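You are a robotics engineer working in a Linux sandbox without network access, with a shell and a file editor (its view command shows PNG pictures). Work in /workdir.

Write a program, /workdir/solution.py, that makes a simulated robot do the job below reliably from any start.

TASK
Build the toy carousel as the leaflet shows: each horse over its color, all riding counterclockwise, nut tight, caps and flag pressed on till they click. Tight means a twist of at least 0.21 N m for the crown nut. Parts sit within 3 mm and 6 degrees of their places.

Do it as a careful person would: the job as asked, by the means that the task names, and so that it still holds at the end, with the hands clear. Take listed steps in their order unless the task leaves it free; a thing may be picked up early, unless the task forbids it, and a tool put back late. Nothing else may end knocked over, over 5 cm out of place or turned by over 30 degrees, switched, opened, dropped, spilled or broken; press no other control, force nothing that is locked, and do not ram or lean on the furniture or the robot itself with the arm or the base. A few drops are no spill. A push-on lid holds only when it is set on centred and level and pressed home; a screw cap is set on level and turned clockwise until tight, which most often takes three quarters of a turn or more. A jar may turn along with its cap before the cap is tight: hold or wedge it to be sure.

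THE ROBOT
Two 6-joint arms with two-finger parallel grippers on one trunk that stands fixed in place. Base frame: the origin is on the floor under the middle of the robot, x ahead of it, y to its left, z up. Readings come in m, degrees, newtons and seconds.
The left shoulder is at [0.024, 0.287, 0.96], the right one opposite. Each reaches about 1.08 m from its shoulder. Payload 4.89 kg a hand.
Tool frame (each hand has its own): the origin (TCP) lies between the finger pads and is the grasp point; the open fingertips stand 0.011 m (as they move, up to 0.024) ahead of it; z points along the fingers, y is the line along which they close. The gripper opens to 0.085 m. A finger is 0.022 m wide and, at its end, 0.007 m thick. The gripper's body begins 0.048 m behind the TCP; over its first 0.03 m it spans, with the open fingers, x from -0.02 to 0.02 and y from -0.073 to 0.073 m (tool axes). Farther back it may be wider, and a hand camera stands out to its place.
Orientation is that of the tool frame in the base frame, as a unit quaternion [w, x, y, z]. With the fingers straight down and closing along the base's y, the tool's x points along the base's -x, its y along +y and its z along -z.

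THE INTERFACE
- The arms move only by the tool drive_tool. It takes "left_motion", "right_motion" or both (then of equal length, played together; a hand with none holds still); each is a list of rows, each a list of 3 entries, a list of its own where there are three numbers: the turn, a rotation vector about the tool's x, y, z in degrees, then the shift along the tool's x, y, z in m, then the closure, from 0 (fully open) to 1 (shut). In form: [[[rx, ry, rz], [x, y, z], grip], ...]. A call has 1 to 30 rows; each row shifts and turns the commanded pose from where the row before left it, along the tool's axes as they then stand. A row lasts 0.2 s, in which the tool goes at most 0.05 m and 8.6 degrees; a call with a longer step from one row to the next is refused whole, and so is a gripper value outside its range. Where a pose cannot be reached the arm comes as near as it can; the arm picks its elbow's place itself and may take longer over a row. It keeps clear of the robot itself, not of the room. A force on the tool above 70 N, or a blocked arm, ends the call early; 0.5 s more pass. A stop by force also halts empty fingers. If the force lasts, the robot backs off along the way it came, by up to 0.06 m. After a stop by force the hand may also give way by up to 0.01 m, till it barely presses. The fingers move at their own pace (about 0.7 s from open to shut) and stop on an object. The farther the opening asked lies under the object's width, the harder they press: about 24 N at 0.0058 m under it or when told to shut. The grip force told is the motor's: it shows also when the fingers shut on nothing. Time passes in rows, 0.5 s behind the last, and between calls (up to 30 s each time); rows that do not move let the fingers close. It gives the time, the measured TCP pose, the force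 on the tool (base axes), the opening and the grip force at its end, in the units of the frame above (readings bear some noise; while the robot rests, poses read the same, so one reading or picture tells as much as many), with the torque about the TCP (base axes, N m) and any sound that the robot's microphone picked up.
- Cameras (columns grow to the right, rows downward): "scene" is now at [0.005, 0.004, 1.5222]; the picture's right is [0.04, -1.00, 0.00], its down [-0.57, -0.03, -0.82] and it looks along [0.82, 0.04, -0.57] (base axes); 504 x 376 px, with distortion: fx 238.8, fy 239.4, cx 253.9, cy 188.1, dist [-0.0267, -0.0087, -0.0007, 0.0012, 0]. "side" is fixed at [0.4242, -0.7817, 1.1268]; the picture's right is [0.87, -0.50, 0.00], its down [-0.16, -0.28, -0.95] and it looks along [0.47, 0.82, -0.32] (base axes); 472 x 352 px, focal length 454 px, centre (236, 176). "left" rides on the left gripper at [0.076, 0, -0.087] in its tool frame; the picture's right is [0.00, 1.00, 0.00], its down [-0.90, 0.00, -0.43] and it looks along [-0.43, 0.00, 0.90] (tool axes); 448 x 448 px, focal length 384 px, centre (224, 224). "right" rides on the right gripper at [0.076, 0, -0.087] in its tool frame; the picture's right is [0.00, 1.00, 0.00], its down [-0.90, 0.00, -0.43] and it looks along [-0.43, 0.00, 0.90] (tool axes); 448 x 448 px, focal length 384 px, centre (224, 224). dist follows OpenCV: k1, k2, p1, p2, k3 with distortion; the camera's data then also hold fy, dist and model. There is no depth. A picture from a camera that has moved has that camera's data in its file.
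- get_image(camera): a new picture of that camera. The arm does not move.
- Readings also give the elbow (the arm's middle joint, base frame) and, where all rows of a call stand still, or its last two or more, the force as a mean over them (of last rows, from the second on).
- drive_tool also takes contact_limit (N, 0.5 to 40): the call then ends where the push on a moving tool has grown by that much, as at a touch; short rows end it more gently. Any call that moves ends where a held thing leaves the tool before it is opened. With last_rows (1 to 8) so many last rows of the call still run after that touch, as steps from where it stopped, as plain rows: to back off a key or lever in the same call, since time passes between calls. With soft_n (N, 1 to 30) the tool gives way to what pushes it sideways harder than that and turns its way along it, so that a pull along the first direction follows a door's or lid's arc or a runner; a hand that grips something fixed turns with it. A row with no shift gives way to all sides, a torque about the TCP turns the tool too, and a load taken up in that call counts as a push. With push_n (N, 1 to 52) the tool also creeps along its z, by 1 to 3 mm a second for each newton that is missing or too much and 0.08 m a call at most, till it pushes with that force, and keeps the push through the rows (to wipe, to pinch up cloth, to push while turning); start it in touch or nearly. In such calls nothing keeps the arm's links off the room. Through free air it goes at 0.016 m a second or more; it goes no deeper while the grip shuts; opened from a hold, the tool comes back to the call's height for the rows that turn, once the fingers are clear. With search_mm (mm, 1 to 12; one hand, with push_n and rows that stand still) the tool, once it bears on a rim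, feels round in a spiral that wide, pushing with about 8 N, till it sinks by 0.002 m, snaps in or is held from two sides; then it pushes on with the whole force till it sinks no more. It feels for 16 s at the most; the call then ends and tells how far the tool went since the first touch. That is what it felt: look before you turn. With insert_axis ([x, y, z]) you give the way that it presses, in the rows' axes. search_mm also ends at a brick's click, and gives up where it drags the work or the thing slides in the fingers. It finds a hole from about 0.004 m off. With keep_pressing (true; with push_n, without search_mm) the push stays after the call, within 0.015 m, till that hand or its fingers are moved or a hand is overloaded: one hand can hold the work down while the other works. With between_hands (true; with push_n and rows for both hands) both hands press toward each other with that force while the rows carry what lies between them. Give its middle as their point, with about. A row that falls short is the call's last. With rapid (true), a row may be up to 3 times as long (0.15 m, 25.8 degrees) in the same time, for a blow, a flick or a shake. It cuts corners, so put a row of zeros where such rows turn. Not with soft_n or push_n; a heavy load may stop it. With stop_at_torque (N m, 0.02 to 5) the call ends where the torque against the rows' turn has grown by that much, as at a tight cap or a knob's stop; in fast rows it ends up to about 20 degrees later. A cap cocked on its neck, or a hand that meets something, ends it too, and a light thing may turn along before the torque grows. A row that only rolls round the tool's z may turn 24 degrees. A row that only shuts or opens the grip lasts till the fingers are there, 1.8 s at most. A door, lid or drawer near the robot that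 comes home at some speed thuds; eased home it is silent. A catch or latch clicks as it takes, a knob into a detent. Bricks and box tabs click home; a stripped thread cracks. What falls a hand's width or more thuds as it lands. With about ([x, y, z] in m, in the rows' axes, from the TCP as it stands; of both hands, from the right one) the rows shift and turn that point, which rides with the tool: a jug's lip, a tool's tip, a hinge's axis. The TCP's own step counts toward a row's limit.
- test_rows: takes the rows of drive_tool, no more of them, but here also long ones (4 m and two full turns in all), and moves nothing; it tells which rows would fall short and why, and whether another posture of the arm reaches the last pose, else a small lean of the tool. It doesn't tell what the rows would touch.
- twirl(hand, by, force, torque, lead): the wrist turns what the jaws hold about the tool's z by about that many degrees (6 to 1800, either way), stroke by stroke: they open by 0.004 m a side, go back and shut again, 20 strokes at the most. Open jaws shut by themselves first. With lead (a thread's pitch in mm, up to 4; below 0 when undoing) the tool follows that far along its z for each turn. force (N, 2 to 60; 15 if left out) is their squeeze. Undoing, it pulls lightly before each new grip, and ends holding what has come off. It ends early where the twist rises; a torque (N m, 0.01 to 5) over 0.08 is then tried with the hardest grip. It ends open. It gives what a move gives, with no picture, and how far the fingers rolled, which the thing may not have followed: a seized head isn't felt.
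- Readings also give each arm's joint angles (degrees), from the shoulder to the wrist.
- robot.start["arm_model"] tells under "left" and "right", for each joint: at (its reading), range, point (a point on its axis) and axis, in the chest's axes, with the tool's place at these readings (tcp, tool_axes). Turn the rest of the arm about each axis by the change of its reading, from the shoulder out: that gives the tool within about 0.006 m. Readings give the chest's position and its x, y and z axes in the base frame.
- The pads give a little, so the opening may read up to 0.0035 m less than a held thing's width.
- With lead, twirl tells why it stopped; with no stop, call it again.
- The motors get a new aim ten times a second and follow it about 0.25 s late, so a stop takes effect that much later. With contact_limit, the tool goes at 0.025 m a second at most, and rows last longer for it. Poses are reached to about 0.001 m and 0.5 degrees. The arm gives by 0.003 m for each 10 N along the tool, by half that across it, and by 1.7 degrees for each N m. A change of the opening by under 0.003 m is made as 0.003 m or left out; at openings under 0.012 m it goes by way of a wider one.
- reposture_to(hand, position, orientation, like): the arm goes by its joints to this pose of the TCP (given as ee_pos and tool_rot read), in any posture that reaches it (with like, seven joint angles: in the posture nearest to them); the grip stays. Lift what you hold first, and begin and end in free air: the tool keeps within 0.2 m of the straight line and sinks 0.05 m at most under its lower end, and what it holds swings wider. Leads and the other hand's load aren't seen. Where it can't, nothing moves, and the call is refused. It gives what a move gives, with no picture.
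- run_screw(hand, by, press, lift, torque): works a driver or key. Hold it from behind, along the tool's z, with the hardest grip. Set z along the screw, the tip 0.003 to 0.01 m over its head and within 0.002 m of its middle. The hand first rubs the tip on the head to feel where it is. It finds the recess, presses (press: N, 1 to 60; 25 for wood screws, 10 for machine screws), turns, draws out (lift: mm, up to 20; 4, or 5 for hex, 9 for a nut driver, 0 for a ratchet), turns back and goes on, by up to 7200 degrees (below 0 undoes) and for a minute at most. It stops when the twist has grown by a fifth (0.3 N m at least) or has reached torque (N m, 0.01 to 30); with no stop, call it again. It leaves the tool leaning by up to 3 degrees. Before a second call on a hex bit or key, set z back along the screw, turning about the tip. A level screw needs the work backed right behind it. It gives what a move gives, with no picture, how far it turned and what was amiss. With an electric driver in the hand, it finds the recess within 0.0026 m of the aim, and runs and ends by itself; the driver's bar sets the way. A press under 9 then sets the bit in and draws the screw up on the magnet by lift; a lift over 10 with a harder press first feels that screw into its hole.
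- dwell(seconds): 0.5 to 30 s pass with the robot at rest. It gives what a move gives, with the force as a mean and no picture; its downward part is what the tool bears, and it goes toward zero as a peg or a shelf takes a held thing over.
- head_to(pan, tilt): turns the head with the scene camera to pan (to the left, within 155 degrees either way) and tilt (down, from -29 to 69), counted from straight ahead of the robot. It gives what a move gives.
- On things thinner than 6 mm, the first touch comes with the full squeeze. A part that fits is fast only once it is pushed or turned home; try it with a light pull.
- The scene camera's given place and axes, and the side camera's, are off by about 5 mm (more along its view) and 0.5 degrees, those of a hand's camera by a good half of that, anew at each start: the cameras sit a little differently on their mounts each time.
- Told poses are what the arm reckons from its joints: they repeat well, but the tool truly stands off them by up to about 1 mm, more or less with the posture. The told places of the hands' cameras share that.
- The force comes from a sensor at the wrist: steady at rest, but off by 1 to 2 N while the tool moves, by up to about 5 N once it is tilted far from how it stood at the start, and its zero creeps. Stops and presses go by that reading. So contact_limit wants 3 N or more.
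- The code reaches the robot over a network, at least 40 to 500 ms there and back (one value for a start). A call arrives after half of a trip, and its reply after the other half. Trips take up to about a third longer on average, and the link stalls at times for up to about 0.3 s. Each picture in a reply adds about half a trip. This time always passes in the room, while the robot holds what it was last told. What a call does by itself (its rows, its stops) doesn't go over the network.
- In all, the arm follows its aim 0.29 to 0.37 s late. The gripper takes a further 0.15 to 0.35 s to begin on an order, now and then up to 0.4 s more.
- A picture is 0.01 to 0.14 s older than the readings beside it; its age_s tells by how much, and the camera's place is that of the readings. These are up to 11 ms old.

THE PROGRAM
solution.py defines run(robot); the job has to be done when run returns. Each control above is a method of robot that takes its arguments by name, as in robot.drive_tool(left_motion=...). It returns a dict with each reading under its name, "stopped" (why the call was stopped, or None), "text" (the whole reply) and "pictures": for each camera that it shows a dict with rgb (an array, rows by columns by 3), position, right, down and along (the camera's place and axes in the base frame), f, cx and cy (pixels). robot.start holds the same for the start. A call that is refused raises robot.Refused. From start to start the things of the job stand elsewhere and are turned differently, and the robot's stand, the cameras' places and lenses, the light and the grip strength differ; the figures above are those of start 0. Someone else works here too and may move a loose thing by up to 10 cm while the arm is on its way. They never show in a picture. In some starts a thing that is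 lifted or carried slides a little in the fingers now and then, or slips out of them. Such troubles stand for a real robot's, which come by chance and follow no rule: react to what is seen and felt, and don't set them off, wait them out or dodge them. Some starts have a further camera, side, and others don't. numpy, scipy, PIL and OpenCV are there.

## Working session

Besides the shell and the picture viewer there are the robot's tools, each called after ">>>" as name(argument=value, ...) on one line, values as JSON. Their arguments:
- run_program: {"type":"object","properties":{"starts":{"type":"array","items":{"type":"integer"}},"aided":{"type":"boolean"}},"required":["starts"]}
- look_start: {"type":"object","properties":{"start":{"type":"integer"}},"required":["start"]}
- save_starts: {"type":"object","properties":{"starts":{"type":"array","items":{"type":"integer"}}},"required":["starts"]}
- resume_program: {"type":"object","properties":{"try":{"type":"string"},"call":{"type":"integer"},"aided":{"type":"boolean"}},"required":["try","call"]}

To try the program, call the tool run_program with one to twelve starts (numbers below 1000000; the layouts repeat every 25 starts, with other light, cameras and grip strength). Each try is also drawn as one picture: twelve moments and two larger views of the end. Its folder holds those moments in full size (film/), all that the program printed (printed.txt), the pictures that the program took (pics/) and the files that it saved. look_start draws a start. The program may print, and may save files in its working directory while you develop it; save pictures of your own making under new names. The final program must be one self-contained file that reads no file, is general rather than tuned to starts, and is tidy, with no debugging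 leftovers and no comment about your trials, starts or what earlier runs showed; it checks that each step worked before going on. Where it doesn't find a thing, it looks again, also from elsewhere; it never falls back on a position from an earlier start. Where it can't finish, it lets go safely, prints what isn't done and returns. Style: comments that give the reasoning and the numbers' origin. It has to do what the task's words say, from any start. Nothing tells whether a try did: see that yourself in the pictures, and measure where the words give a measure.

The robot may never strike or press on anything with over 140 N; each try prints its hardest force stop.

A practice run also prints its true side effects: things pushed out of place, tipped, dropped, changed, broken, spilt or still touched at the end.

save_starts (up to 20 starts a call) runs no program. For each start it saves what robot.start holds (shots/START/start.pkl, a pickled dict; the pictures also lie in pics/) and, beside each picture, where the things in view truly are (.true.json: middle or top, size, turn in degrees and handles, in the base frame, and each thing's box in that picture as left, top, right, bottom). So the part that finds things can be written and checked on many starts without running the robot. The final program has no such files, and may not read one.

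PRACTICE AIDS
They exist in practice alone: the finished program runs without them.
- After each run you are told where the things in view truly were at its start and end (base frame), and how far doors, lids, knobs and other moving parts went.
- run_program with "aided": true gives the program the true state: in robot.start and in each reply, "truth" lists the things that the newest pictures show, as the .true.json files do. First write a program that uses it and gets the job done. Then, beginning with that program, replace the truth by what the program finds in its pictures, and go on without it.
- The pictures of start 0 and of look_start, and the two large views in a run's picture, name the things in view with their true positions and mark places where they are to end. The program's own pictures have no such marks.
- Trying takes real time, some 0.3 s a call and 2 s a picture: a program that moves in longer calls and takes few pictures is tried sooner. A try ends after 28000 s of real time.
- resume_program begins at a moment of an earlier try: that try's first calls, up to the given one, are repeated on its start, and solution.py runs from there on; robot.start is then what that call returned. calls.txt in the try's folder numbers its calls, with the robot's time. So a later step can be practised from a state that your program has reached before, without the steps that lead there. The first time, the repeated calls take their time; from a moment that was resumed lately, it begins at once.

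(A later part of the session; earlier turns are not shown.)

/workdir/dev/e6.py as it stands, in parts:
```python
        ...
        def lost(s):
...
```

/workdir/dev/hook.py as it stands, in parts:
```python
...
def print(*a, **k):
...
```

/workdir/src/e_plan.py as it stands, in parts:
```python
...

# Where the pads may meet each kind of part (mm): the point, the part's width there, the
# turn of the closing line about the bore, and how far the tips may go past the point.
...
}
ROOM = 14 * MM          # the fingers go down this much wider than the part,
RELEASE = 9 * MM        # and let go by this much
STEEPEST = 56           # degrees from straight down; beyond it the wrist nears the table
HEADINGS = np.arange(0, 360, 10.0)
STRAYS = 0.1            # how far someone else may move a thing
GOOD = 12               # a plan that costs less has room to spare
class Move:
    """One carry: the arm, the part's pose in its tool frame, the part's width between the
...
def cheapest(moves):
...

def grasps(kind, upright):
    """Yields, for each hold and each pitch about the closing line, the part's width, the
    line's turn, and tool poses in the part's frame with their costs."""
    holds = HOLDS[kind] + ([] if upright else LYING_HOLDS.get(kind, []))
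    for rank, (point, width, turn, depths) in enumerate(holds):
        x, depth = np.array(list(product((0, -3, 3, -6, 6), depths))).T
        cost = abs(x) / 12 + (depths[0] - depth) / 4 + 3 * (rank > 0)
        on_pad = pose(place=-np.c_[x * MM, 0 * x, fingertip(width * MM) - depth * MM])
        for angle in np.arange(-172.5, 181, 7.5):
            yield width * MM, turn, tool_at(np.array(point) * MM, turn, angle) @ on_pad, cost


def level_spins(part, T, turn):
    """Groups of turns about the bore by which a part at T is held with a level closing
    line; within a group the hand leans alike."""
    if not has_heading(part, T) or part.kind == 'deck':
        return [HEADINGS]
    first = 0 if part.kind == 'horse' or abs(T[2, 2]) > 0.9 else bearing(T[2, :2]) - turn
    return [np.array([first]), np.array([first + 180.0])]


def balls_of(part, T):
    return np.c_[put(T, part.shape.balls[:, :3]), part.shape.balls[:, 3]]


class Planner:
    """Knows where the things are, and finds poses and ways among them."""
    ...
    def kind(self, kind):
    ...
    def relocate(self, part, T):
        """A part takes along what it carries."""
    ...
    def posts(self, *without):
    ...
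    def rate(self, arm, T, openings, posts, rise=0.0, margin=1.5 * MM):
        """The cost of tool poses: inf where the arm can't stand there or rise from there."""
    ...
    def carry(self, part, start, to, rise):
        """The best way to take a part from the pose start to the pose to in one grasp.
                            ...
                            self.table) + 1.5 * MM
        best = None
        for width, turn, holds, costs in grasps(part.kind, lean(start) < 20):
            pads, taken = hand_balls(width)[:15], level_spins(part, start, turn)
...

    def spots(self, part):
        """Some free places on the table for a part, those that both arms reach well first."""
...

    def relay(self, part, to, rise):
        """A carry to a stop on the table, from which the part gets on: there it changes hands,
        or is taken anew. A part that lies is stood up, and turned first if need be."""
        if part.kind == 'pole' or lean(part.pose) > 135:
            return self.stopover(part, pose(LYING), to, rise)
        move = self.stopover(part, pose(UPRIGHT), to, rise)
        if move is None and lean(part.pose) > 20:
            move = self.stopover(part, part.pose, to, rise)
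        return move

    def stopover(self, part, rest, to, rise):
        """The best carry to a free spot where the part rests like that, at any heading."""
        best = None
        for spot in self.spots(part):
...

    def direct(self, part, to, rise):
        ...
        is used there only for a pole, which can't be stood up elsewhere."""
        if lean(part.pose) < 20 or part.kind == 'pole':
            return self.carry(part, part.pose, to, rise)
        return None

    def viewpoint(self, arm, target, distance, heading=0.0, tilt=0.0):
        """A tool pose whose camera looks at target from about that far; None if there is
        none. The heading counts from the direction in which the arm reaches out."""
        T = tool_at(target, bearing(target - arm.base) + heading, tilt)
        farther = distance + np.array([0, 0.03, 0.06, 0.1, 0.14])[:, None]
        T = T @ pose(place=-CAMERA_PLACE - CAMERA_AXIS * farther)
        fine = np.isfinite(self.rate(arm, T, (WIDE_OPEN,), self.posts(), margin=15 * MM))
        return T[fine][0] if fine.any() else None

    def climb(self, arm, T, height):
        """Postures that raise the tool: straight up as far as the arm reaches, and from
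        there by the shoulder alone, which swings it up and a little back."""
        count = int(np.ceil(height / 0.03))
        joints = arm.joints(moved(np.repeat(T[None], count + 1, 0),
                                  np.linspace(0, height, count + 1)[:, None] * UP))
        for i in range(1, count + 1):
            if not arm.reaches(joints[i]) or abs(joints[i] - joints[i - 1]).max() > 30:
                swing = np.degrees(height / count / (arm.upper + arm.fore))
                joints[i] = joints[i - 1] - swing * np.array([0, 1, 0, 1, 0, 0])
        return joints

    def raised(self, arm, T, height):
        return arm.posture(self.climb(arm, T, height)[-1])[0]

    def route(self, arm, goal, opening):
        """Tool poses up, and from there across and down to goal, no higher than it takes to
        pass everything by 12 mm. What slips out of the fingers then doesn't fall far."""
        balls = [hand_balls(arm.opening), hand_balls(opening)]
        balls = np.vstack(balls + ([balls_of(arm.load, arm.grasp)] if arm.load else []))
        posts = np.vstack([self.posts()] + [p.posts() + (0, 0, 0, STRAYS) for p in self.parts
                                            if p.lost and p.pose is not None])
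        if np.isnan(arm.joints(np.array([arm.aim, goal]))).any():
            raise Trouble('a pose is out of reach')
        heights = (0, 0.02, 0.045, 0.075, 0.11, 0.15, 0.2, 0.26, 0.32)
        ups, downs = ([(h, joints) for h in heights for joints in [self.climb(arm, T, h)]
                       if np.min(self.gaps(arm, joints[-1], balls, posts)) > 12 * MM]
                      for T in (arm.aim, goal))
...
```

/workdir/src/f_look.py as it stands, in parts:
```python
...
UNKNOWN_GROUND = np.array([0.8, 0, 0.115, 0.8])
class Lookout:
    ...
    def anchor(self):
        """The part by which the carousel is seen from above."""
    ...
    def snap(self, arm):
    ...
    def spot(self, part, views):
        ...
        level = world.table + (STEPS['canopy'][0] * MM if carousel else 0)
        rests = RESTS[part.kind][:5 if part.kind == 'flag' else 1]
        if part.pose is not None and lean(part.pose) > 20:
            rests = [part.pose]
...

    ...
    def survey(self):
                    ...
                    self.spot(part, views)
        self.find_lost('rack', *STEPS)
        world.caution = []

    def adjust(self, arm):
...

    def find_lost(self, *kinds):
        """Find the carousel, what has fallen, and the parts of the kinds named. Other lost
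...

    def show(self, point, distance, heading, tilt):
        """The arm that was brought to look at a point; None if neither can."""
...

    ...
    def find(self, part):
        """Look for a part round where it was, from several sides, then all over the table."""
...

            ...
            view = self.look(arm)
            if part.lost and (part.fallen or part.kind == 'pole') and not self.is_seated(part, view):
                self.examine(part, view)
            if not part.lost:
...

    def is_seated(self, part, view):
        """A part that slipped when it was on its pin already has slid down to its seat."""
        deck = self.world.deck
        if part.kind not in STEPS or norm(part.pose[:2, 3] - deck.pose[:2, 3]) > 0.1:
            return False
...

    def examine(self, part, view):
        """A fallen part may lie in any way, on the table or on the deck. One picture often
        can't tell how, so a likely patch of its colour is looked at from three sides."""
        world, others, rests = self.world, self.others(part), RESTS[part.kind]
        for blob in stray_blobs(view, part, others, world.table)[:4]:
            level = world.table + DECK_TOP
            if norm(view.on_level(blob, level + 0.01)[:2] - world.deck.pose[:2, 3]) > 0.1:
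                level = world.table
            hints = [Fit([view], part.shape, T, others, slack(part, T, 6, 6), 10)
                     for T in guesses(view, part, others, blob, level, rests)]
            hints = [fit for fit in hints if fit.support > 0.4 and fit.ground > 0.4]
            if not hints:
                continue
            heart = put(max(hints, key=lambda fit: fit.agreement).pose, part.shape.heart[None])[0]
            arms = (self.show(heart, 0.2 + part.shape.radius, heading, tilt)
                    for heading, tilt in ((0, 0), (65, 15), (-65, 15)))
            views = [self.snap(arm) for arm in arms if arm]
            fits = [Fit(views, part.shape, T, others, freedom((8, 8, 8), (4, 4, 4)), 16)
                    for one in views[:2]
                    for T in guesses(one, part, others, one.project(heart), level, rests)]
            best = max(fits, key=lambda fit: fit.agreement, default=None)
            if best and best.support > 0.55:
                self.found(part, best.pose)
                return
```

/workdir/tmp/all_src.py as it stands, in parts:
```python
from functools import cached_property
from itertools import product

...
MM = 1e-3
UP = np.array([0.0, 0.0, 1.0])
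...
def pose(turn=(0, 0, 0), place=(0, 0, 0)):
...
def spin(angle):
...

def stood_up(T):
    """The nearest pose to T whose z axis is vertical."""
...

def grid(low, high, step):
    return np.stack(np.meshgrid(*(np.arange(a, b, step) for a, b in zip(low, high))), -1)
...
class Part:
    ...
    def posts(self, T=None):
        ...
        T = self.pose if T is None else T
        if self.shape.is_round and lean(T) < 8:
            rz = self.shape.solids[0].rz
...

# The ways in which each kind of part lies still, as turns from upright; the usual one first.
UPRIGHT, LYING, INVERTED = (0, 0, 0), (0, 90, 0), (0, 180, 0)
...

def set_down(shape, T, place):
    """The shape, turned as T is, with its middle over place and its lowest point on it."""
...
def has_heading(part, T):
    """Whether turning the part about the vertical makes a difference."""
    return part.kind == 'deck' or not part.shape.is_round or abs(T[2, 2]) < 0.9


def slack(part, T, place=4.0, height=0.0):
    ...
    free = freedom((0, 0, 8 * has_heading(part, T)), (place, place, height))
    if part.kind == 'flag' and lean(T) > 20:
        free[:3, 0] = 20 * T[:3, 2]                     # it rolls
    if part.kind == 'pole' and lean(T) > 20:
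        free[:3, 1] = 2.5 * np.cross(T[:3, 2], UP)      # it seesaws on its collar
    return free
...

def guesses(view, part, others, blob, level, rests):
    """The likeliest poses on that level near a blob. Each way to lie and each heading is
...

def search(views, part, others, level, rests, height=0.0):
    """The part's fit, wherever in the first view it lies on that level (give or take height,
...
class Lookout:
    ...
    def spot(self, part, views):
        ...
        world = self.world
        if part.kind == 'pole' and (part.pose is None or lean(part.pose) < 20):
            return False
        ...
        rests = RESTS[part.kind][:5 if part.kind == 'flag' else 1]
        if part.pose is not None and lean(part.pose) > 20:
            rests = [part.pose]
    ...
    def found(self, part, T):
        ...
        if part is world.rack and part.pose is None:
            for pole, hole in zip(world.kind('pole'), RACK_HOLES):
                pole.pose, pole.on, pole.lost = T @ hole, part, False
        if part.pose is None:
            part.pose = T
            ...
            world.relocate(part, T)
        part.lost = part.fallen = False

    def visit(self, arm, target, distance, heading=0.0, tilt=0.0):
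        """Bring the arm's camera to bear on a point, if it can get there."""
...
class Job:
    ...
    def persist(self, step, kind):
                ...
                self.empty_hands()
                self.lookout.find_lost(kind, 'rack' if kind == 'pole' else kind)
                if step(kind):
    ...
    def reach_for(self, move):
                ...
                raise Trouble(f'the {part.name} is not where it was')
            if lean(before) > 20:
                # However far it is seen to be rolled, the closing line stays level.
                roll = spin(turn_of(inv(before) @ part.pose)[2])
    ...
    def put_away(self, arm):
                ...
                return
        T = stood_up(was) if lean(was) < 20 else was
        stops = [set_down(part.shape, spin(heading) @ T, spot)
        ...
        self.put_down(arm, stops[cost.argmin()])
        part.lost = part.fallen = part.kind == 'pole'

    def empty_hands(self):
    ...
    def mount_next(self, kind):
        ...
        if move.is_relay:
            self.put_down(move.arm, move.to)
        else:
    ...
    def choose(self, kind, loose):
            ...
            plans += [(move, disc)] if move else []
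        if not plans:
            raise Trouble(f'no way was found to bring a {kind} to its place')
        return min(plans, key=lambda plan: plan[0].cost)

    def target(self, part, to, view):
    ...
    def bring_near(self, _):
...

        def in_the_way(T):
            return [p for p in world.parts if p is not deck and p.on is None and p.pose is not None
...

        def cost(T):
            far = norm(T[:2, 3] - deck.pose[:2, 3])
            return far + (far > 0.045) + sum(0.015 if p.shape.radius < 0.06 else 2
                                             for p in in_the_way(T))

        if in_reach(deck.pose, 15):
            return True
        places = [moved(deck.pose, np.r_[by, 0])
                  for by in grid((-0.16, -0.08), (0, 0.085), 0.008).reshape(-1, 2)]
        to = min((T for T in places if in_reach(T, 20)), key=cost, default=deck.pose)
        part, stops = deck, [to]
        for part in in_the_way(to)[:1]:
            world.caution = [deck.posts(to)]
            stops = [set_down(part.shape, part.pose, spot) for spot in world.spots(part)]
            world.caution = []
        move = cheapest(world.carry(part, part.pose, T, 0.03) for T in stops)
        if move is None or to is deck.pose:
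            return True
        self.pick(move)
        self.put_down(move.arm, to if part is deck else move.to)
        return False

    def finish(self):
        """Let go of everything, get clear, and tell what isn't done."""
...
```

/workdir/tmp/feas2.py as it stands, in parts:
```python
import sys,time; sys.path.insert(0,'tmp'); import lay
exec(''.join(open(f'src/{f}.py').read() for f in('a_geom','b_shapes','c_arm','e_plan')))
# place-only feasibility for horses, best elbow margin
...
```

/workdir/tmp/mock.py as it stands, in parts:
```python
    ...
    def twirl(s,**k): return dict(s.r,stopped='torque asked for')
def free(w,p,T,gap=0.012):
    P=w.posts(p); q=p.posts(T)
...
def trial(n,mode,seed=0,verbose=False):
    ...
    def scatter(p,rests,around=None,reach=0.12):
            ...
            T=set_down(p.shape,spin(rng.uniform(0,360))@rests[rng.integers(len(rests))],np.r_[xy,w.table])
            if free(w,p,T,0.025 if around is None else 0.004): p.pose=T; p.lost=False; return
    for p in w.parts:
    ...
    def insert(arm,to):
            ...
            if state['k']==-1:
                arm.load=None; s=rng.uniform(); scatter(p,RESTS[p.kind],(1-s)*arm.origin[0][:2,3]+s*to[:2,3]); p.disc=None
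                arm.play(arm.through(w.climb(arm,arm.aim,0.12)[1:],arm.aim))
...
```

```bash
cd /workdir/tmp; cat tr3.py; OMP_NUM_THREADS=1 python tr3.py 016_start25 016_start26 016_start30 016_start32 016_start33 | cut -c1-220 | tail -60; cd ../runs; grep -B2 "left the tool" */dev.txt | cut -c1-170
```

```text
"""lean history of the five poles: tilt (direction of the horse's offset relative to its heading)"""
from dat import *
import re
for run in sys.argv[1:]:
    S=states(run); log=open(glob.glob(f'/workdir/runs/*{run}')[-1]+'/dev.txt').read().split('\n'); ctx={}; cur=''
    for l in log:
        m=re.search(r'(PLAN \S+ \S+ \S+|TRUE UP \w+|TIGHTEN|PRESS \S+)',l)
        if m: cur=m.group(1)
        m=re.search(r'look#(\d+)',l)
        if m: ctx[int(m.group(1))]=cur
    hist={c:[] for c in COLOURS}; D=None
    for n,s in S.items():
        for a in s['truth'] or []:
            if 'deck' in a['name']: D=moved(spin(a['yaw']),np.r_[a['centre'][:2],0.74])
        if D is None: continue
        for c in COLOURS:
            P=D@seat_of('horse',c); A=[a for a in s['truth'] or [] if norm(np.array(a['centre'][:2])-P[:2,3])<0.008 and a['centre'][2]<0.82]
            H=[a for a in A if a['name']=='carousel horse']
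            if not A: continue
            a=(H or A)[0]; off=(np.array(a['centre'])-P[:3,3])@P[:3,:3]; y=wrap(a['yaw']-bearing(P[:2,0])) if H else 0
            k=(a['tilt'],round(y/4))
            if not hist[c] or hist[c][-1][0]!=k: hist[c].append((k,'#%d[%s] t%d%s'%(n,ctx.get(n,'').replace('PLAN ','')[:11],a['tilt'],'(%.0f,%.0f)'%tuple(off[:2]/MM)*(a['tilt']>1)+(' y%.0f'%y)*int(abs(y)>2))))
    print(run)
    for c in COLOURS: print('  ',c,' '.join(h[1] for h in hist[c][1:]))
016_start25
   pink #41[yellow hors] t0
   blue 
   yellow 
   green 
   white #44[white horse] t1 #47[blue horse ] t2(1,1) #67[cap white l] t0 #82[nut None le] t1 #86[TIGHTEN] t0 #88[TIGHTEN] t1 #96[flag None l] t0 #98[PRESS flag] t1
016_start26
   pink 
   blue #72[cap blue le] t2(1,0) y2 #93[TIGHTEN] t1 y2
   yellow 
   green 
   white 
016_start30
   pink 
   blue 
   yellow #58[pink horse ] t1 #72[cap yellow ] t2(2,-1) #84[cap white r] t0 #98[TIGHTEN] t1 #100[TIGHTEN] t0
   green 
   white 
016_start32
   pink 
   blue 
   yellow 
   green #71[cap blue ri] t1 #75[cap white l] t0 #90[nut None le] t1 #92[TIGHTEN] t0 #94[TIGHTEN] t1 #96[TIGHTEN] t0 y2
   white #79[cap pink ri] t2(3,-1) #82[cap pink ri] t0 #87[canopy None] t1 #90[nut None le] t0 #92[TIGHTEN] t1 #94[TIGHTEN] t0
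016_start33
   pink 
   blue #45[blue horse ] t2(3,-0) #80[cap green r] t0
   yellow #58[green horse] t1 #61[cap pink ri] t2(3,0) #82[cap green r] t0
   green 
   white 
011_start25/dev.txt- 385.2     down touch h 121.5 xy-entry [ 0.6 -0.4] xy-seat [ 0.6 -0.4] F [ 0.3 -0.1 -0.8]
011_start25/dev.txt- 390.1     down touch h 122.5 xy-entry [-0.  -0.8] xy-seat [-0.  -0.8] F [ 4.2  0.1 -0.4]
011_start25/dev.txt: 391.4    | 194 drive_tool stopped in row 3 (left hand): the held thing left the tool; the commanded pose is now the measured one
--
016_start26/dev.txt- 507.4   look#51 r c215 0.4s deck s0.67 h0.90 n128 d[0.5 0.3 0.3] l0.0 E[ 0.6  0.2 -0.9] t0 y-0 ; green horse s0.97 h1.00 n208 d[0.3 0.8 0. ] l0.0 E[-
016_start26/dev.txt- 514.6   picked w16.0
016_start26/dev.txt: 516.4    | 219 drive_tool stopped in row 5 (right hand): the held thing left the tool; the commanded pose is now the measured one
--
016_start30/dev.txt-  91.9   look#23 l c49 0.2s column s0.92 h1.00 n258 d[0.5 0.3 0. ] l0.0 E[-0.1  0.5  1.2] t0
016_start30/dev.txt-  97.9   picked w37.6
016_start30/dev.txt: 100.3    | 53 drive_tool stopped in row 8 (left hand): the held thing left the tool; the commanded pose is now the measured one
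--
016_start31/dev.txt-  91.1   look#23 l c49 0.4s deck s1.00 h0.91 n314 d[-0.1  0.1  0.3] l0.0 E[ 0.5 -1.4  1.1] t0 y-0 ; column s0.98 h1.00 n281 d[-0.1 -1.1  0. ] l0.0 E[ 
016_start31/dev.txt-  97.9   picked w36.0
016_start31/dev.txt: 100.2    | 53 drive_tool heard: thud / stopped in row 8 (left hand): the held thing left the tool; the commanded pose is now the measured one
```

```bash
cd /workdir/runs; pkill -f mock.py; ls; for r in 01[2-6]*; do python - "$r" <<'E'
import sys,re
L=[l for l in open(sys.argv[1]+'/dev.txt') if 'found#' in l and float(l.split()[0])<100]
out={}
for l in L:
    m=re.search(r'found#\d+ (.*?) \[(.*?)\]',l); k=m.group(1).split()[-1]; p=[float(x) for x in m.group(2).split()]
    out.setdefault(k,[]).append('%d,%d'%(p[0],p[1]))
if out: print(sys.argv[1],' | '.join(k+' '+' '.join(v[-5:] if k in('cap','horse') else v[-1:]) for k,v in out.items()))
E
done; grep -l slipped */printed.txt; cat ../tmp/lay.py
```

```text
004_start0
005_start20
006_start20
007_start20
008_start20
009_start25
009_start26
009_start27
009_start28
009_start29
009_start30
009_start31
009_start32
009_start33
009_start34
009_start35
009_start36
010_start0
011_start25
012_start27
012_start28
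013_start27
013_start28
014_start27
014_start28
014_start29
015_start27
016_start25
016_start26
016_start30
016_start31
016_start32
016_start33
012_start27 deck 845,46 | rack 924,-235 | horse 703,-143 807,-131 737,-263 802,-348 862,-292 | cap 635,-337 651,-54 694,-41 849,-182 987,-94 | canopy 826,372 | column 650,36 | flag 598,216 | nut 636,297
012_start28 deck 807,88 | rack 916,-195 | horse 633,-65 745,-98 778,-189 823,-304 838,-202 | cap 596,13 665,-281 716,-227 736,-281 603,75 | canopy 856,354 | column 693,315 | flag 654,363 | nut 710,457
013_start27 deck 846,46 | rack 924,-235 | horse 703,-143 807,-131 738,-263 802,-349 862,-292 | cap 635,-337 651,-54 694,-41 849,-182 988,-94 | canopy 825,372 | column 650,36 | flag 598,216 | nut 635,297
013_start28 deck 807,88 | rack 916,-196 | horse 633,-65 745,-98 778,-189 824,-304 838,-202 | cap 596,13 665,-281 716,-227 736,-281 603,74 | canopy 856,354 | column 692,315 | flag 654,363 | nut 710,457
014_start27 deck 846,46 | rack 924,-235 | column 650,37 | horse 703,-143 807,-131 737,-263 802,-348 862,-292 | cap 635,-337 650,-54 694,-41 849,-181 988,-94 | canopy 826,372 | flag 598,216 | nut 636,297
014_start28 deck 807,88 | rack 916,-195 | horse 633,-65 745,-98 778,-189 824,-304 838,-202 | cap 596,13 665,-281 716,-227 736,-281 604,74 | canopy 855,354 | column 693,315 | flag 654,363 | nut 710,457
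014_start29 deck 842,-31 | rack 895,-321 | horse 759,-299 819,-233 683,-303 813,-478 956,-250 | flag 650,-8 | cap 680,-203 729,-203 818,-379 674,-384 743,-391 | canopy 851,266 | column 671,182 | nut 651,262
016_start25 deck 800,76 | rack 922,-193 | horse 680,-129 732,-96 636,-227 805,-314 851,-123 | cap 689,-322 732,-265 745,-224 1055,-149 1013,-347 | canopy 876,375 | column 645,474 | flag 756,310 | nut 655,328
016_start26 deck 784,61 | rack 920,-273 | horse 702,-120 948,-81 758,-214 840,-349 853,-205 | cap 691,-231 736,-281 806,-280 750,-106 997,-191 | canopy 858,371 | column 626,148 | flag 662,336 | nut 770,229
016_start30 deck 827,-11 | rack 957,-307 | horse 788,-234 904,-213 692,-231 721,-356 824,-342 | cap 649,-348 656,26 626,-188 676,-109 669,-446 | canopy 834,319 | column 644,341 | flag 777,129 | nut 826,176
016_start31 deck 832,-24 | rack 902,-305 | column 666,30 | horse 759,-238 835,-206 630,-267 818,-418 832,-324 | cap 685,-344 625,-181 675,-173 1103,-220 640,-390 | canopy 850,257 | flag 669,93 | nut 775,425
016_start32 deck 852,15 | rack 957,-289 | horse 704,-253 820,-196 761,-398 853,-415 770,-273 | flag 646,53 | cap 637,-345 649,-110 688,-184 729,-171 963,-439 | canopy 791,360 | column 716,188 | nut 624,274
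016_start33 deck 815,78 | rack 898,-234 | horse 638,-101 777,-136 656,-255 729,-285 834,-250 | cap 682,-333 695,-149 713,-187 933,-90 606,-357 | canopy 872,354 | column 629,142 | flag 704,337 | nut 624,229
011_start25/printed.txt
016_start26/printed.txt
016_start30/printed.txt
016_start31/printed.txt
import pickle,json,types,numpy as np
def truth_of(s):
    seen={}
    for c in('scene','side','left','right'):
        try: t=json.load(open(f'/workdir/shots/{s}/pics/000_{c}.true.json'))
        except FileNotFoundError: continue
        if isinstance(t,dict): t=t.get('things',t)
        for a in t: seen.setdefault((a['name'],tuple(a['centre'])),a)
    return list(seen.values())
def layout(G,s,T=None):
    T=T or truth_of(s); Part,spin,moved=G['Part'],G['spin'],G['moved']; parts=[]; hc=iter(G['COLOURS'])
    for a in T:
        n=a['name']; P=moved(spin(a['yaw']),np.r_[a['centre'][:2],a['foot_top_z'][0]])
        if 'deck' in n: p=Part('deck',G['DECK'],'wood')
        elif 'column' in n: p=Part('column',G['COLUMN'],'cream')
        elif 'canopy' in n: p=Part('canopy',G['CANOPY'],'stripes')
        elif 'cap' in n: p=Part('cap',G['CAP'],'red')
        elif 'pole' in n: p=Part('pole',G['POLE'],'gold')
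        elif 'horse' in n: c=next(hc); p=Part('horse',G['horse_shape'](c),c,c+' horse'); P=P@G['shift'](-0.001)
        else: print('?',n); continue
        p.pose=P; parts.append(p)
    po=np.array([p.pose[:3,3] for p in parts if p.kind=='pole']); r=Part('rack',G['RACK'],'wood'); d=po[np.argmax(po[:,1])]-po[np.argmin(po[:,1])]
    r.pose=moved(spin(G['bearing'](d)),np.r_[po.mean(0)[:2],0.74]); parts.append(r)
    return parts
def robot(s): return types.SimpleNamespace(start=pickle.load(open(f'/workdir/shots/{s}/start.pkl','rb')))
```

```bash
cd /workdir; rm -rf src_v3; cp -r src src_v3; cd tmp; cat ed.py; cat > e1.py <<'E'
from ed import *
between('a_geom','def stood_up(T):','def grid(','''def stood_up(T, up=UP):
    """The nearest pose to T in which the body's direction up points upward."""
    now = T[:3, :3] @ unit(up)
    axis = unit(np.cross(now, UP)) if now[2] > -0.9999 else T[:3, 0]
    return pose(axis * np.degrees(np.arccos(np.clip(now[2], -1, 1))), T[:3, 3]) @ moved(T, -T[:3, 3])


''')
between('d_sight','# The ways in which each kind of part lies still','def set_down(','''# The flag lies on its side, rolled till its pennant meets the table. The rest stand upright.
FLAG_RESTS = [pitch(90) @ spin(roll) for roll in (80, -80, 130, -130, 180)]


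''')
sub('d_sight','abs(T[2, 2]) < 0.9\n','abs(T[2, 2]) < 0.99\n')
between('d_sight','def guesses(','def search(','''class Patch:
    """The piece of a view round a point, with how much each of a part's colours would explain
    there that isn't explained yet. The part's heart may be off the point by leeway."""

    def __init__(self, view, part, others, point, leeway):
        self.view, self.shape = view, part.shape
        self.middle, distance = view.project(point), norm(point - view.camera[:3, 3])
        radius = 1.2 * part.shape.radius * view.focal / distance
        step = max(radius / 22, 1)
        reach = np.round(np.array([radius, radius + leeway * view.focal / distance]) / step) * step
        self.inner, self.wide = (grid(self.middle - r, self.middle + r, step) for r in reach)
        colour, depth = view.trace(self.wide, [*others, (view.fingers, view.tool)])
        odds = view.sample(view.odds, self.wide)
        known = (odds * shows_as(colour.ravel()).reshape(odds.shape)).sum(-1)
        seen = view.inside(self.wide) & (depth > distance - leeway)
        self.gains = {c: np.float32(seen * (odds @ shows_as([c])[0] - known))
                      for c in set(part.shape.colours)}

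    def match(self, T):
        """The part is drawn once at T and slid to where it explains the most. Gives how much
        that is, also as a share of the drawing, and the pixel of its heart."""
        drawn, _ = self.view.trace(self.inner, [(self.shape, T)])
        score = sum(cv2.matchTemplate(gain, np.float32(drawn == c), cv2.TM_CCORR)
                    for c, gain in self.gains.items())
        by = self.wide[np.unravel_index(score.argmax(), score.shape)] - self.inner[0, 0]
        return score.max(), score.max() / max((drawn != '').sum(), 1), self.middle + by


def guesses(view, part, others, blob, level, rests):
    """The likeliest poses near a blob for a part that rests in one of these ways on a level."""
    shape = part.shape
    patch = Patch(view, part, others, view.on_level(blob, level + shape.heart[2]),
                  0.7 * shape.radius)
    for rest in rests:
        found = []
        for heading in range(0, 360, 15) if has_heading(part, rest) else [0]:
            T = set_down(shape, spin(heading) @ rest, level * UP)
            heart = put(T, shape.heart[None])[0]
            score, filled, pixel = patch.match(moved(T, view.on_level(blob, heart[2]) - heart))
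            found.append((score, filled, moved(T, view.on_level(pixel, heart[2]) - heart)))
        found.sort(key=lambda f: -f[0])
        yield from (T for _, filled, T in found[:2 + 4 // len(rests)] if filled > 0.25)


def attitudes(part):
    """All ways for a part to be turned, so close that a fit finds the true one from the next."""
    step = 15 if part.shape.is_round else 30
    for tilt in range(0, 181, step):
        is_plumb = tilt % 180 == 0
        rolls = [0] if part.shape.is_round or is_plumb else range(0, 360, step)
        headings = range(0, 360, 15) if has_heading(part, pitch(tilt)) else [0]
        yield from (spin(a) @ pitch(tilt) @ spin(b) for a, b in product(headings, rolls))


def tumbled(views, part, others, point):
    """The best fit near a point for a part that may be propped up in any way. Each attitude
    is matched in each view, and placed where the lines of sight to its matches cross."""
    shape, found = part.shape, []
    patches = [Patch(view, part, others, point, 0.7 * shape.radius + 0.02 * (len(views) > 1))
               for view in views]
    eyes = np.array([view.camera[:3, 3] - point for view in views])[..., None]
    for T in attitudes(part):
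        T = moved(T, point - put(T, shape.heart[None])[0])
        scores, _, pixels = zip(*(patch.match(T) for patch in patches))
        rays = np.array([view.rays(pixel) for view, pixel in zip(views, pixels)])
        across = np.eye(3) - rays[:, :, None] * rays[:, None]
        by = np.linalg.solve(across.sum(0) + 1e-3 * np.eye(3), (across @ eyes).sum(0))
        miss = np.linalg.norm(across @ (eyes - by)) / (0.25 * shape.radius)
        found.append((sum(scores) / (1 + miss ** 2), moved(T, by[:, 0])))
    found.sort(key=lambda f: -f[0])
    free = freedom((10, 10, 10), (4, 4, 4 if len(views) > 1 else 12))
    return max((Fit(views, shape, T, others, free, 16) for _, T in found[:4 * len(views)]),
               key=lambda fit: fit.agreement)


''')
sub('f_look','''        rests = RESTS[part.kind][:5 if part.kind == 'flag' else 1]
''','''        rests = FLAG_RESTS if part.kind == 'flag' else [shift()]
''')
between('f_look','    def find_lost(','    def show(','''    def find_lost(self):
        """Find all that isn't where it was, the carousel first. Meanwhile the hands stay high."""
        world = self.world
        while lost := [part for part in [self.anchor(), *world.parts] if part.lost]:
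            world.caution = [UNKNOWN_GROUND + (0, 0, world.table, 0)]
            try:
                self.find(lost[0])
            finally:
                world.caution = []

''')
sub('f_look',"""        self.find_lost('rack', *STEPS)
        world.caution = []
""","""        self.find_lost()
""")
sub('f_look','''            if part.lost and (part.fallen or part.kind == 'pole') and not self.is_seated(part, view):
''','''            if part.lost and part.kind in STEPS and not (part.on or self.is_seated(part, view)):
''')
sub('f_look','''        if part.kind not in STEPS or norm(part.pose[:2, 3] - deck.pose[:2, 3]) > 0.1:''','''        if part.pose is None or norm(part.pose[:2, 3] - deck.pose[:2, 3]) > 0.1:''')
s=open('/workdir/src/f_look.py').read(); i=s.index('    def examine(')
open('/workdir/src/f_look.py','w').write(s[:i]+'''    def examine(self, part, view):
        """A fallen part may lie in any way, also on or against other things. One picture can't
        tell how, so a likely patch of its colour is looked at from three sides."""
        world, others, shape = self.world, self.others(part), part.shape
        for blob in stray_blobs(view, part, others, world.table)[:4]:
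            # It is a little above what its line of sight would meet without it.
            behind = view.camera[2, 3] + view.rays(blob)[2] * view.trace(blob[None], others)[1][0]
            level = np.clip(behind, world.table, world.table + 0.06) + 0.3 * shape.radius
            hint = tumbled([view], part, others, view.on_level(blob, level))
            if hint.support < 0.4 or hint.ground < 0.4:
                continue
            heart = put(hint.pose, shape.heart[None])[0]
            arms = (self.show(heart, 0.2 + shape.radius, heading, tilt)
                    for heading, tilt in ((0, 0), (65, 15), (-65, 15), (30, 25), (-30, 25)))
            views = [self.snap(arm) for arm in islice(filter(None, arms), 3)]
            fit = tumbled((views + [view])[:3], part, others, heart)
            if fit.support > 0.55:
                self.found(part, self.settled(part, fit.pose))
                return

    def settled(self, part, T):
        """A measured pose, made exact where it is clear how the part must stand."""
        flipped = T @ shift(z=part.shape.height) @ pitch(180)
        if part.kind == 'column' and part.pose is not None:
            # Its ends look alike; it has toppled about the one that it landed on.
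            T = min(T, flipped, key=lambda end: norm(end[:3, 3] - part.pose[:3, 3]))
        if np.radians(lean(T)) * part.shape.radius < 2 * MM:
            T = stood_up(T)
            if T[2, 3] < self.world.table + 3 * MM:
                T[2, 3] = self.world.table
        return T
''')
sub('a_geom','from itertools import product','from itertools import islice, product')
sub('g_job',"self.lookout.find_lost(kind, 'rack' if kind == 'pole' else kind)","self.lookout.find_lost()")
E
python e1.py; grep -n "RESTS\|UPRIGHT\|LYING" ../src/*.py
```

```text
def sub(f,a,b):
    f='/workdir/src/'+f+'.py'; s=open(f).read(); assert s.count(a)==1,(f,a,s.count(a)); open(f,'w').write(s.replace(a,b))
def between(f,a,b,new):
    f='/workdir/src/'+f+'.py'; s=open(f).read(); assert s.count(a)==1,(f,a,s.count(a)); i=s.index(a); j=s.index(b,i); open(f,'w').write(s[:i]+new+s[j:])
../src/d_sight.py:239:FLAG_RESTS = [pitch(90) @ spin(roll) for roll in (80, -80, 130, -130, 180)]
../src/e_plan.py:22:LYING_HOLDS = {
../src/e_plan.py:51:    holds = HOLDS[kind] + ([] if upright else LYING_HOLDS.get(kind, []))
../src/e_plan.py:200:            return self.stopover(part, pose(LYING), to, rise)
../src/e_plan.py:201:        move = self.stopover(part, pose(UPRIGHT), to, rise)
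../src/f_look.py:152:        rests = FLAG_RESTS if part.kind == 'flag' else [shift()]
```

```bash
cd /workdir/tmp; cat > e2.py <<'E'
from ed import *
sub('f_look','''            if part.lost and part.kind in STEPS and not (part.on or self.is_seated(part, view)):
                self.examine(part, view)
''','''            is_loose = part.kind in STEPS and part.on is not self.world.deck
            if part.lost and is_loose and not self.is_seated(part, view):
                self.examine(part, view)
''')
sub('f_look','''                self.found(part, self.settled(part, fit.pose))
''','''                self.found(part, self.settled(part, fit.pose))
                part.on = None
''')
sub('f_look','''            for pole, hole in zip(world.kind('pole'), RACK_HOLES):
                pole.pose, pole.on, pole.lost = T @ hole, part, False
''','''            for pole, hole in zip(world.kind('pole'), RACK_HOLES):
                pole.pose, pole.on = T @ hole, part
''')
sub('f_look','''        part.lost = part.fallen = False

    def visit''','''        for other in world.parts:
            if other is part or other.on is part:
                other.lost = other.fallen = False

    def visit''')
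between('e_plan','# Where the pads may meet','ROOM = 14','''# Where the pads may meet each kind of part (mm): the point, the part's width there, the turns
# that the closing line may have from the part's y, and how far the tips may go past the point.
# The first hold is the best: a pole along the pads' whole length doesn't turn in them. The
# pennant stands aslant between them, so that the camera doesn't see it edge on.
ACROSS = [(0, 0, 0)]
HOLDS = {
    'column': [((0, 0, 94), 38, ACROSS, (10,))],
    'pole': [((0, 0, 77), 7.8, ACROSS, (17,)), ((0, 0, 93), 7.8, ACROSS, (12,))],
    'horse': [((x, 0, 30), 16, [(0, 0, 0), (0, 0, 180)], (8,)) for x in (0, -21, 21)],
    'cap': [((0, 0, 8), 17.5, ACROSS, (4, 2.5))],
    'canopy': [((0, 0, 52), 29.7, ACROSS, (7, 5, 3))],
    'nut': [((0, 0, 7.5), 27, ACROSS, (5, 3.5, 2))],
    'flag': [((0, 0, 8), 19, [(0, 0, 25)], (4, 2.5))],
    'deck': [((0, 0, 168), 7.5, ACROSS, (10,))],
    'rack': [((0, 0, 14), 44, [(0, 0, 0), (0, 0, 180)], (8, 4))],
}
# Further holds for a fallen part: wherever it lies free along its length, and a horse by chest
# and tail or by rump and hind feet.
LYING_HOLDS = {
    'column': [((0, 0, z), 38, ACROSS, (10,)) for z in (72, 52, 28)],
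    'pole': [((0, 0, 49), 14.3, ACROSS, (5, 3.5, 2))]
    + [((0, 0, z), 7.8, ACROSS, (9, 5)) for z in (97, 70, 20)],
    'horse': [((-5, 0, 15), 63, [(0, 0, 90), (0, 0, -90)], (8, 5, 3)),
              ((-22, 0, 19.5), 39, [(90, 0, 0), (-90, 0, 0)], (6, 3))],
}
''')
sub('e_plan','''STEEPEST = 56           # degrees from straight down; beyond it the wrist nears the table
''','''STEEPEST = 56           # degrees from straight down; beyond it the wrist nears the table
SLANT = 0.55            # the sine of how far the closing line may be off level
''')
between('e_plan','def grasps(','def balls_of','''def grasps(kind, upright):
    """Yields, for each hold and turn of the closing line, the part's width, the line's direction,
    and tool poses in the part's frame (pitches about the line x spots on the pads) with costs."""
    holds = HOLDS[kind] + ([] if upright else LYING_HOLDS.get(kind, []))
    for rank, (point, width, turns, depths) in enumerate(holds):
        x, depth = np.array(list(product((0, -3, 3, -6, 6), depths))).T
        cost = abs(x) / 12 + (depths[0] - depth) / 4 + 3 * (rank > 0)
        on_pad = pose(place=-np.c_[x * MM, 0 * x, fingertip(width * MM) - depth * MM])
        pitched = tool_at(np.zeros(3), 0, np.arange(-172.5, 181, 7.5))[:, None] @ on_pad
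        for line in pose(turns, np.array(point) * MM):
            yield width * MM, line[:3, 1], line @ pitched, cost


def level_spins(part, T, line):
    """Groups of turns about the bore by which a part at T is held with the closing line fairly
    level; within a group the hand leans alike."""
    if part.kind in ('horse', 'rack'):
        spins = np.zeros(1)
    elif lean(T) < 8 or lean(T) > 172:
        return [HEADINGS]
    else:
        spins = bearing(T[2, :2]) - bearing(line) + np.arange(0, 360, 45)
    return spins[abs(spin(spins)[:, :3, :3] @ line @ T[2, :3]) < SLANT, None]


''')
between('e_plan','        best = None\n        for width, turn, holds, costs in grasps','    def spots(','''        best = Move(np.inf, part, None, None, None, None)
        for width, line, holds, costs in grasps(part.kind, lean(start) < 8):
            pads, taken = hand_balls(width)[:15], level_spins(part, start, line)
            # Only a round part may end turned about its bore in another way than it was.
            pairs = (zip(taken, taken) if not part.shape.is_round else
                     product(taken, level_spins(part, to, line)))
            for one, other in pairs:
                picks, places = start @ spin(one), to @ spin(other)
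                ends = np.array([picks[0], places[0]])[:, None, None] @ holds
                slant = abs(ends[:, 0, 0, 2, 1])
                # The pads keep off what the part rests on, so it may be let go up to 4 mm high.
                lows = (put(ends, pads[:, :3])[..., 2] - pads[:, 3]).min(-1)
                high = np.maximum(floors[1] - lows[1], 0)
                fine = ((lows[0] > floors[0]) & (high < 4 * MM) & (slant.max() < SLANT)
                        & (lean(ends).min(0) > 180 - STEEPEST))
                own = np.where(fine, costs + high / (3 * MM) + 10 * slant @ slant, np.inf)
                for i, j in enumerate(own.argmin(1)):
                    hold, stops = holds[i, j], moved(places, high[i, j] * UP)
                    for arm in self.arms if own[i, j] < best.cost else ():
                        a = self.rate(arm, picks @ hold, (width + ROOM,), around, 0.05)
                        if own[i, j] + a.min() >= best.cost:
                            continue
                        b = self.rate(arm, stops @ hold, (width, width + RELEASE), others, rise)
                        if part.kind == 'cap':
                            # Seen along its horse, a pole's tip is hidden or hard to make out.
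                            b += 3 * ((stops @ hold)[:, :3, 1] @ to[:3, 1]) ** 8
                        cost, turned = own[i, j] + a.min() + 1.5 * b.min(), spin(one[a.argmin()])
                        if cost < best.cost:
                            best = Move(cost, part, arm, inv(turned @ hold), width,
                                        stops[b.argmin()] @ inv(turned))
        return best if best.arm else None

    def can_take(self, part):
        return self.carry(part, part.pose, part.pose, 0) is not None

''')
between('e_plan','    def relay(','    def stopover(','''    def relay(self, part, to, rise):
        """A carry to a stop on the table, from which the part gets on: there it changes hands,
        or is taken anew. A fallen part is stood up; if need be it is first laid down anew."""
        T, rests = part.pose, []
        if part.kind != 'pole':
            rests.append(stood_up(T))
        if part.kind == 'pole' or lean(T) > 8 and part.kind != 'canopy':
            side = T[2, :3] * (part.kind != 'horse', 1, 0) + (0, 1e-6, 0)
            rests.append(stood_up(T, side))
        moves = (self.stopover(part, rest, to, rise) for rest in rests)
        return next(filter(None, moves), None) if self.can_take(part) else None

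''')
sub('e_plan','''        if lean(part.pose) < 20 or part.kind == 'pole':
            return self.carry(part, part.pose, to, rise)
        return None
''','''        if lean(part.pose) < 20 or part.kind == 'pole':
            return self.carry(part, part.pose, to, rise)
        return None

    def in_the_way(self, part, T, margin):
        """The loose things that would be within margin of a part at T, the nearest first."""
        own = part.posts(T)
        gaps = {p: (norm(own[:, None, :2] - posts[:, :2]) - own[:, 3:] - posts[:, 3]).min()
                for p in self.parts if p is not part and p.on is None for posts in [p.posts()]}
        return sorted((p for p in gaps if gaps[p] < margin), key=gaps.get)

    def aside(self, part):
        """The best carry to a free spot, for a part that is in the way."""
        rest = stood_up(part.pose) if lean(part.pose) < 20 else part.pose
        stops = (set_down(part.shape, rest, spot) for spot in self.spots(part))
        return cheapest(self.carry(part, part.pose, stop, 0.03) for stop in stops)

    def make_room(self, part):
        """A carry of something else that keeps the hands from a part. Small things go to a free
        spot. Rack and deck go only once, and by less than the 5 cm that the job allows."""
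        near, blind = self.in_the_way(part, part.pose, 0.1), []
        for thing in sorted(near, key=lambda p: p.kind not in STEPS):
            was = thing.pose
            if thing.kind in STEPS:
                moves = [self.aside(thing)]
                blind += moves
            elif thing.nudges or self.canopy.on:
                continue
            else:
                stops = (moved(was, 0.042 * way) for way in spin(HEADINGS[::3])[:, :3, 0])
                moves = (self.carry(thing, was, T, 0.03) for T in stops
                         if not self.in_the_way(thing, T, 4 * MM))
            for move in filter(None, moves):
                self.relocate(thing, move.to)
                helps = self.can_take(part)
                self.relocate(thing, was)
                if helps:
                    return move
        return next(filter(None, blind), None)
''')
sub('g_job','''        if not plans:
            raise Trouble(f'no way was found to bring a {kind} to its place')
        return min(plans, key=lambda plan: plan[0].cost)
''','''        if plans:
            return min(plans, key=lambda plan: plan[0].cost)
        for move in filter(None, map(world.make_room, loose)):
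            move.is_relay = True
            move.part.nudges += move.part.kind not in STEPS
            return move, None
        for part in loose:
            part.lost = part.fallen = True      # it may have been seen wrongly
        raise Trouble(f'no way was found to bring a {kind} to its place')
''')
between('g_job','        def in_the_way(T):','    def finish(','''        def cost(T):
            far = norm(T[:2, 3] - deck.pose[:2, 3])
            return far + (far > 0.045) + sum(0.015 if p.shape.radius < 0.06 else 2
                                             for p in world.in_the_way(deck, T, 12 * MM))

        if in_reach(deck.pose, 15):
            return True
        places = [moved(deck.pose, np.r_[by, 0])
                  for by in grid((-0.16, -0.08), (0, 0.085), 0.008).reshape(-1, 2)]
        to = min((T for T in places if in_reach(T, 20)), key=cost, default=None)
        if to is None:
            return True
        world.caution = [deck.posts(to)]
        moves = [world.aside(part) for part in world.in_the_way(deck, to, 12 * MM)]
        world.caution = []
        move = cheapest(moves or [world.carry(deck, deck.pose, to, 0.03)])
        if move:
            self.pick(move)
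            self.put_down(move.arm, move.to if moves else to)
        return move is None

''')
E
python e2.py; sed -n '/def stopover/,/return best/p' ../src/e_plan.py
```

```text
    def stopover(self, part, rest, to, rise):
        """The best carry to a free spot where the part rests like that, at any heading."""
        best = None
        for spot in self.spots(part):
            for heading in range(0, 360, 30) if has_heading(part, rest) else [0]:
                stop, onward = set_down(part.shape, spin(heading) @ rest, spot), (to, rise)
                if lean(stop) > 20 and part.kind != 'pole':
                    onward = set_down(part.shape, stood_up(stop), spot), 0.03
                first = self.carry(part, part.pose, stop, 0.03)
                second = first and self.carry(part, stop, *onward)
                if second:
                    first.cost += second.cost + 4
                    first.is_relay, best = True, cheapest([best, first])
            if best and best.cost < GOOD + 10:
                break
        return best
```

```bash
cd /workdir/tmp; cat > e3.py <<'E'
from ed import *
between('e_plan','    if part.kind in (\'horse\', \'rack\'):','    return spins[','''    if not has_heading(part, T):
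        return [HEADINGS]
    spins = np.zeros(1)
    if part.kind != 'horse' and not is_upright(T):
        spins = bearing(T[2, :2]) - bearing(line) + np.arange(0, 360, 45)
''')
sub('e_plan',"pairs = (zip(taken, taken) if not part.shape.is_round else","pairs = (zip(taken, taken) if has_heading(part, shift()) else")
sub('e_plan',"""ACROSS = [(0, 0, 0)]
""","""ACROSS, EITHER_WAY = [(0, 0, 0)], [(0, 0, 0), (0, 0, 180)]
""")
sub('e_plan',"16, [(0, 0, 0), (0, 0, 180)], (8,))","16, EITHER_WAY, (8,))")
sub('e_plan',"44, [(0, 0, 0), (0, 0, 180)], (8, 4))","44, EITHER_WAY, (8, 4))")
sub('e_plan',"19, [(0, 0, 25)], (4, 2.5))","19, [(0, 0, 25), (0, 0, 205)], (4, 2.5))")
sub('e_plan',"7.5, ACROSS, (10,))],\n    'rack'","7.5, [(0, 0, turn) for turn in range(0, 360, 20)], (10,))],\n    'rack'")
sub('e_plan',"grasps(part.kind, lean(start) < 8)","grasps(part.kind, is_upright(start))")
sub('e_plan',"if part.kind == 'pole' or lean(T) > 8 and part.kind != 'canopy':","if part.kind == 'pole' or not is_upright(T) and part.kind != 'canopy':")
sub('e_plan',"if lean(stop) > 20 and part.kind != 'pole':","if not is_upright(stop) and part.kind != 'pole':")
sub('e_plan',"if lean(part.pose) < 20 or part.kind == 'pole':","if is_upright(part.pose) or part.kind == 'pole':")
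sub('e_plan',"""        rest = stood_up(part.pose) if lean(part.pose) < 20 else part.pose
        stops = (set_down(part.shape, rest, spot) for spot in self.spots(part))
""","""        stops = (set_down(part.shape, part.pose, spot) for spot in self.spots(part))
""")
sub('a_geom','def stood_up(','''def is_upright(T):
    """A part that leans by more than 8 degrees has fallen."""
    return lean(T) < 8


def stood_up(''')
sub('b_shapes','if self.shape.is_round and lean(T) < 8:','if self.shape.is_round and is_upright(T):')
sub('d_sight',"if part.kind == 'flag' and lean(T) > 20:","if part.kind == 'flag' and not is_upright(T):")
sub('d_sight',"if part.kind == 'pole' and lean(T) > 20:\n        free[:3, 1] = 2.5 * np.cross(T[:3, 2], UP)      #","if part.kind == 'pole' and not is_upright(T):\n        free[:3, 1] = 2.5 * np.cross(T[:3, 2], UP)      #")
sub('f_look',"(part.pose is None or lean(part.pose) < 20)","(part.pose is None or is_upright(part.pose))")
sub('f_look',"if part.pose is not None and lean(part.pose) > 20:","if part.pose is not None and not is_upright(part.pose):")
sub('g_job',"            if lean(before) > 20:\n","            if part.kind != 'horse' and not is_upright(before):\n")
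sub('g_job',"T = stood_up(was) if lean(was) < 20 else was","T = stood_up(was) if is_upright(was) else was")
sub('g_job',"part.lost = part.fallen = part.kind == 'pole'\n","part.lost = part.fallen = part.kind == 'pole' or not is_upright(T)\n")
sub('g_job',"self.put_down(move.arm, move.to if moves else to)","self.put_down(move.arm, move.to)")
E
python e3.py; grep -n "lean(" ../src/*.py
sed -i 's/^def free(w,p,T/LYING=(0,90,0); RESTS=dict(column=[shift(),pitch(90)],pole=[pitch(90)],horse=[shift(),pose((90,0,0)),pose((-90,0,0))],cap=[shift(),pitch(90),pitch(180)],nut=[shift(),pitch(90),pitch(180)],flag=FLAG_RESTS,canopy=[shift()])\ndef free(w,p,T/' mock.py
python - <<'E'
s=open('/workdir/tmp/mock.py').read()
s=s.replace("if free(w,p,T,0.025 if around is None else 0.004): p.pose=T","if free(w,p,T,0.025 if around is None else 0.002) and (around is not None or p.kind not in('flag','nut') or xy[0]<0.83 and xy[1]>-0.02): p.pose=T")
s=s.replace("s=rng.uniform(); scatter(p,RESTS[p.kind],(1-s)*arm.origin[0][:2,3]+s*to[:2,3])","s=rng.uniform()**2; scatter(p,RESTS[p.kind],(1-s)*arm.origin[0][:2,3]+s*to[:2,3],0.1)")
open('/workdir/tmp/mock.py','w').write(s)
E
export OMP_NUM_THREADS=1; (timeout 550 python mock.py plain 0 6 v > m0.txt 2>&1 &) ; timeout 550 python mock.py drop:horse 3 9 v; cat m0.txt
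```

```text
../src/a_geom.py:76:def lean(T):
../src/a_geom.py:83:    return lean(T) < 8
../src/e_plan.py:131:        tilt = 180 - lean(T)
../src/e_plan.py:177:                        & (lean(ends).min(0) > 180 - STEEPEST))
../src/f_look.py:319:        if np.radians(lean(T)) * part.shape.radius < 2 * MM:
../src/g_job.py:418:        is_off = abs(turn_of(inv(part.pose) @ to)[2]) > 3 or lean(part.pose) > 1.5
3 0 OK  deck [0.81 0.09] -> [0. 0.] t636 cpu43 DROP(0.93,0.12,l0,h97) hor~:r6 fla~:l12 fla~:r12 []
4 0 OK  deck [ 0.84 -0.03] -> [0. 0.] t628 cpu41 DROP(0.95,-0.15,l0,h-136) hor~:r6 hor~:r7 fla~:l12 []
5 0 OK  deck [ 0.82 -0.01] -> [0. 0.] t613 cpu29 DROP(0.85,-0.32,l90,h-76) hor~:r18 fla~:l12 []
6 0 OK  deck [ 0.83 -0.02] -> [0. 0.] t653 cpu47 DROP(0.69,0.04,l90,h20) hor~:l22 hor~:l17 fla~:l13 []
7 0 OK  deck [0.85 0.01] -> [-0.01  0.01] t661 cpu53 dec:l0 hor~:r6 DROP(0.67,-0.08,l90,h38) hor~:r19 hor~:l17 fla~:l12 []
8 0 OK  deck [0.81 0.08] -> [0. 0.] t581 cpu22 DROP(0.84,-0.06,l0,h-125) fla~:l14 []
drop:horse 6 of 6
0 0 OK  deck [0.8  0.08] -> [0. 0.] t578 cpu23 fla~:l12 []
1 0 OK  deck [0.79 0.06] -> [0. 0.] t594 cpu31 hor~:r9 fla~:l12 []
2 0 OK  deck [0.85 0.04] -> [0. 0.] t604 cpu32 hor~:r6 fla~:l14 []
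3 0 OK  deck [0.81 0.09] -> [0. 0.] t615 cpu42 hor~:r6 fla~:l12 fla~:r12 []
4 0 OK  deck [ 0.84 -0.03] -> [0. 0.] t586 cpu33 hor~:r6 fla~:l12 []
5 0 OK  deck [ 0.82 -0.01] -> [0. 0.] t568 cpu23 fla~:l12 []
plain 6 of 6
```

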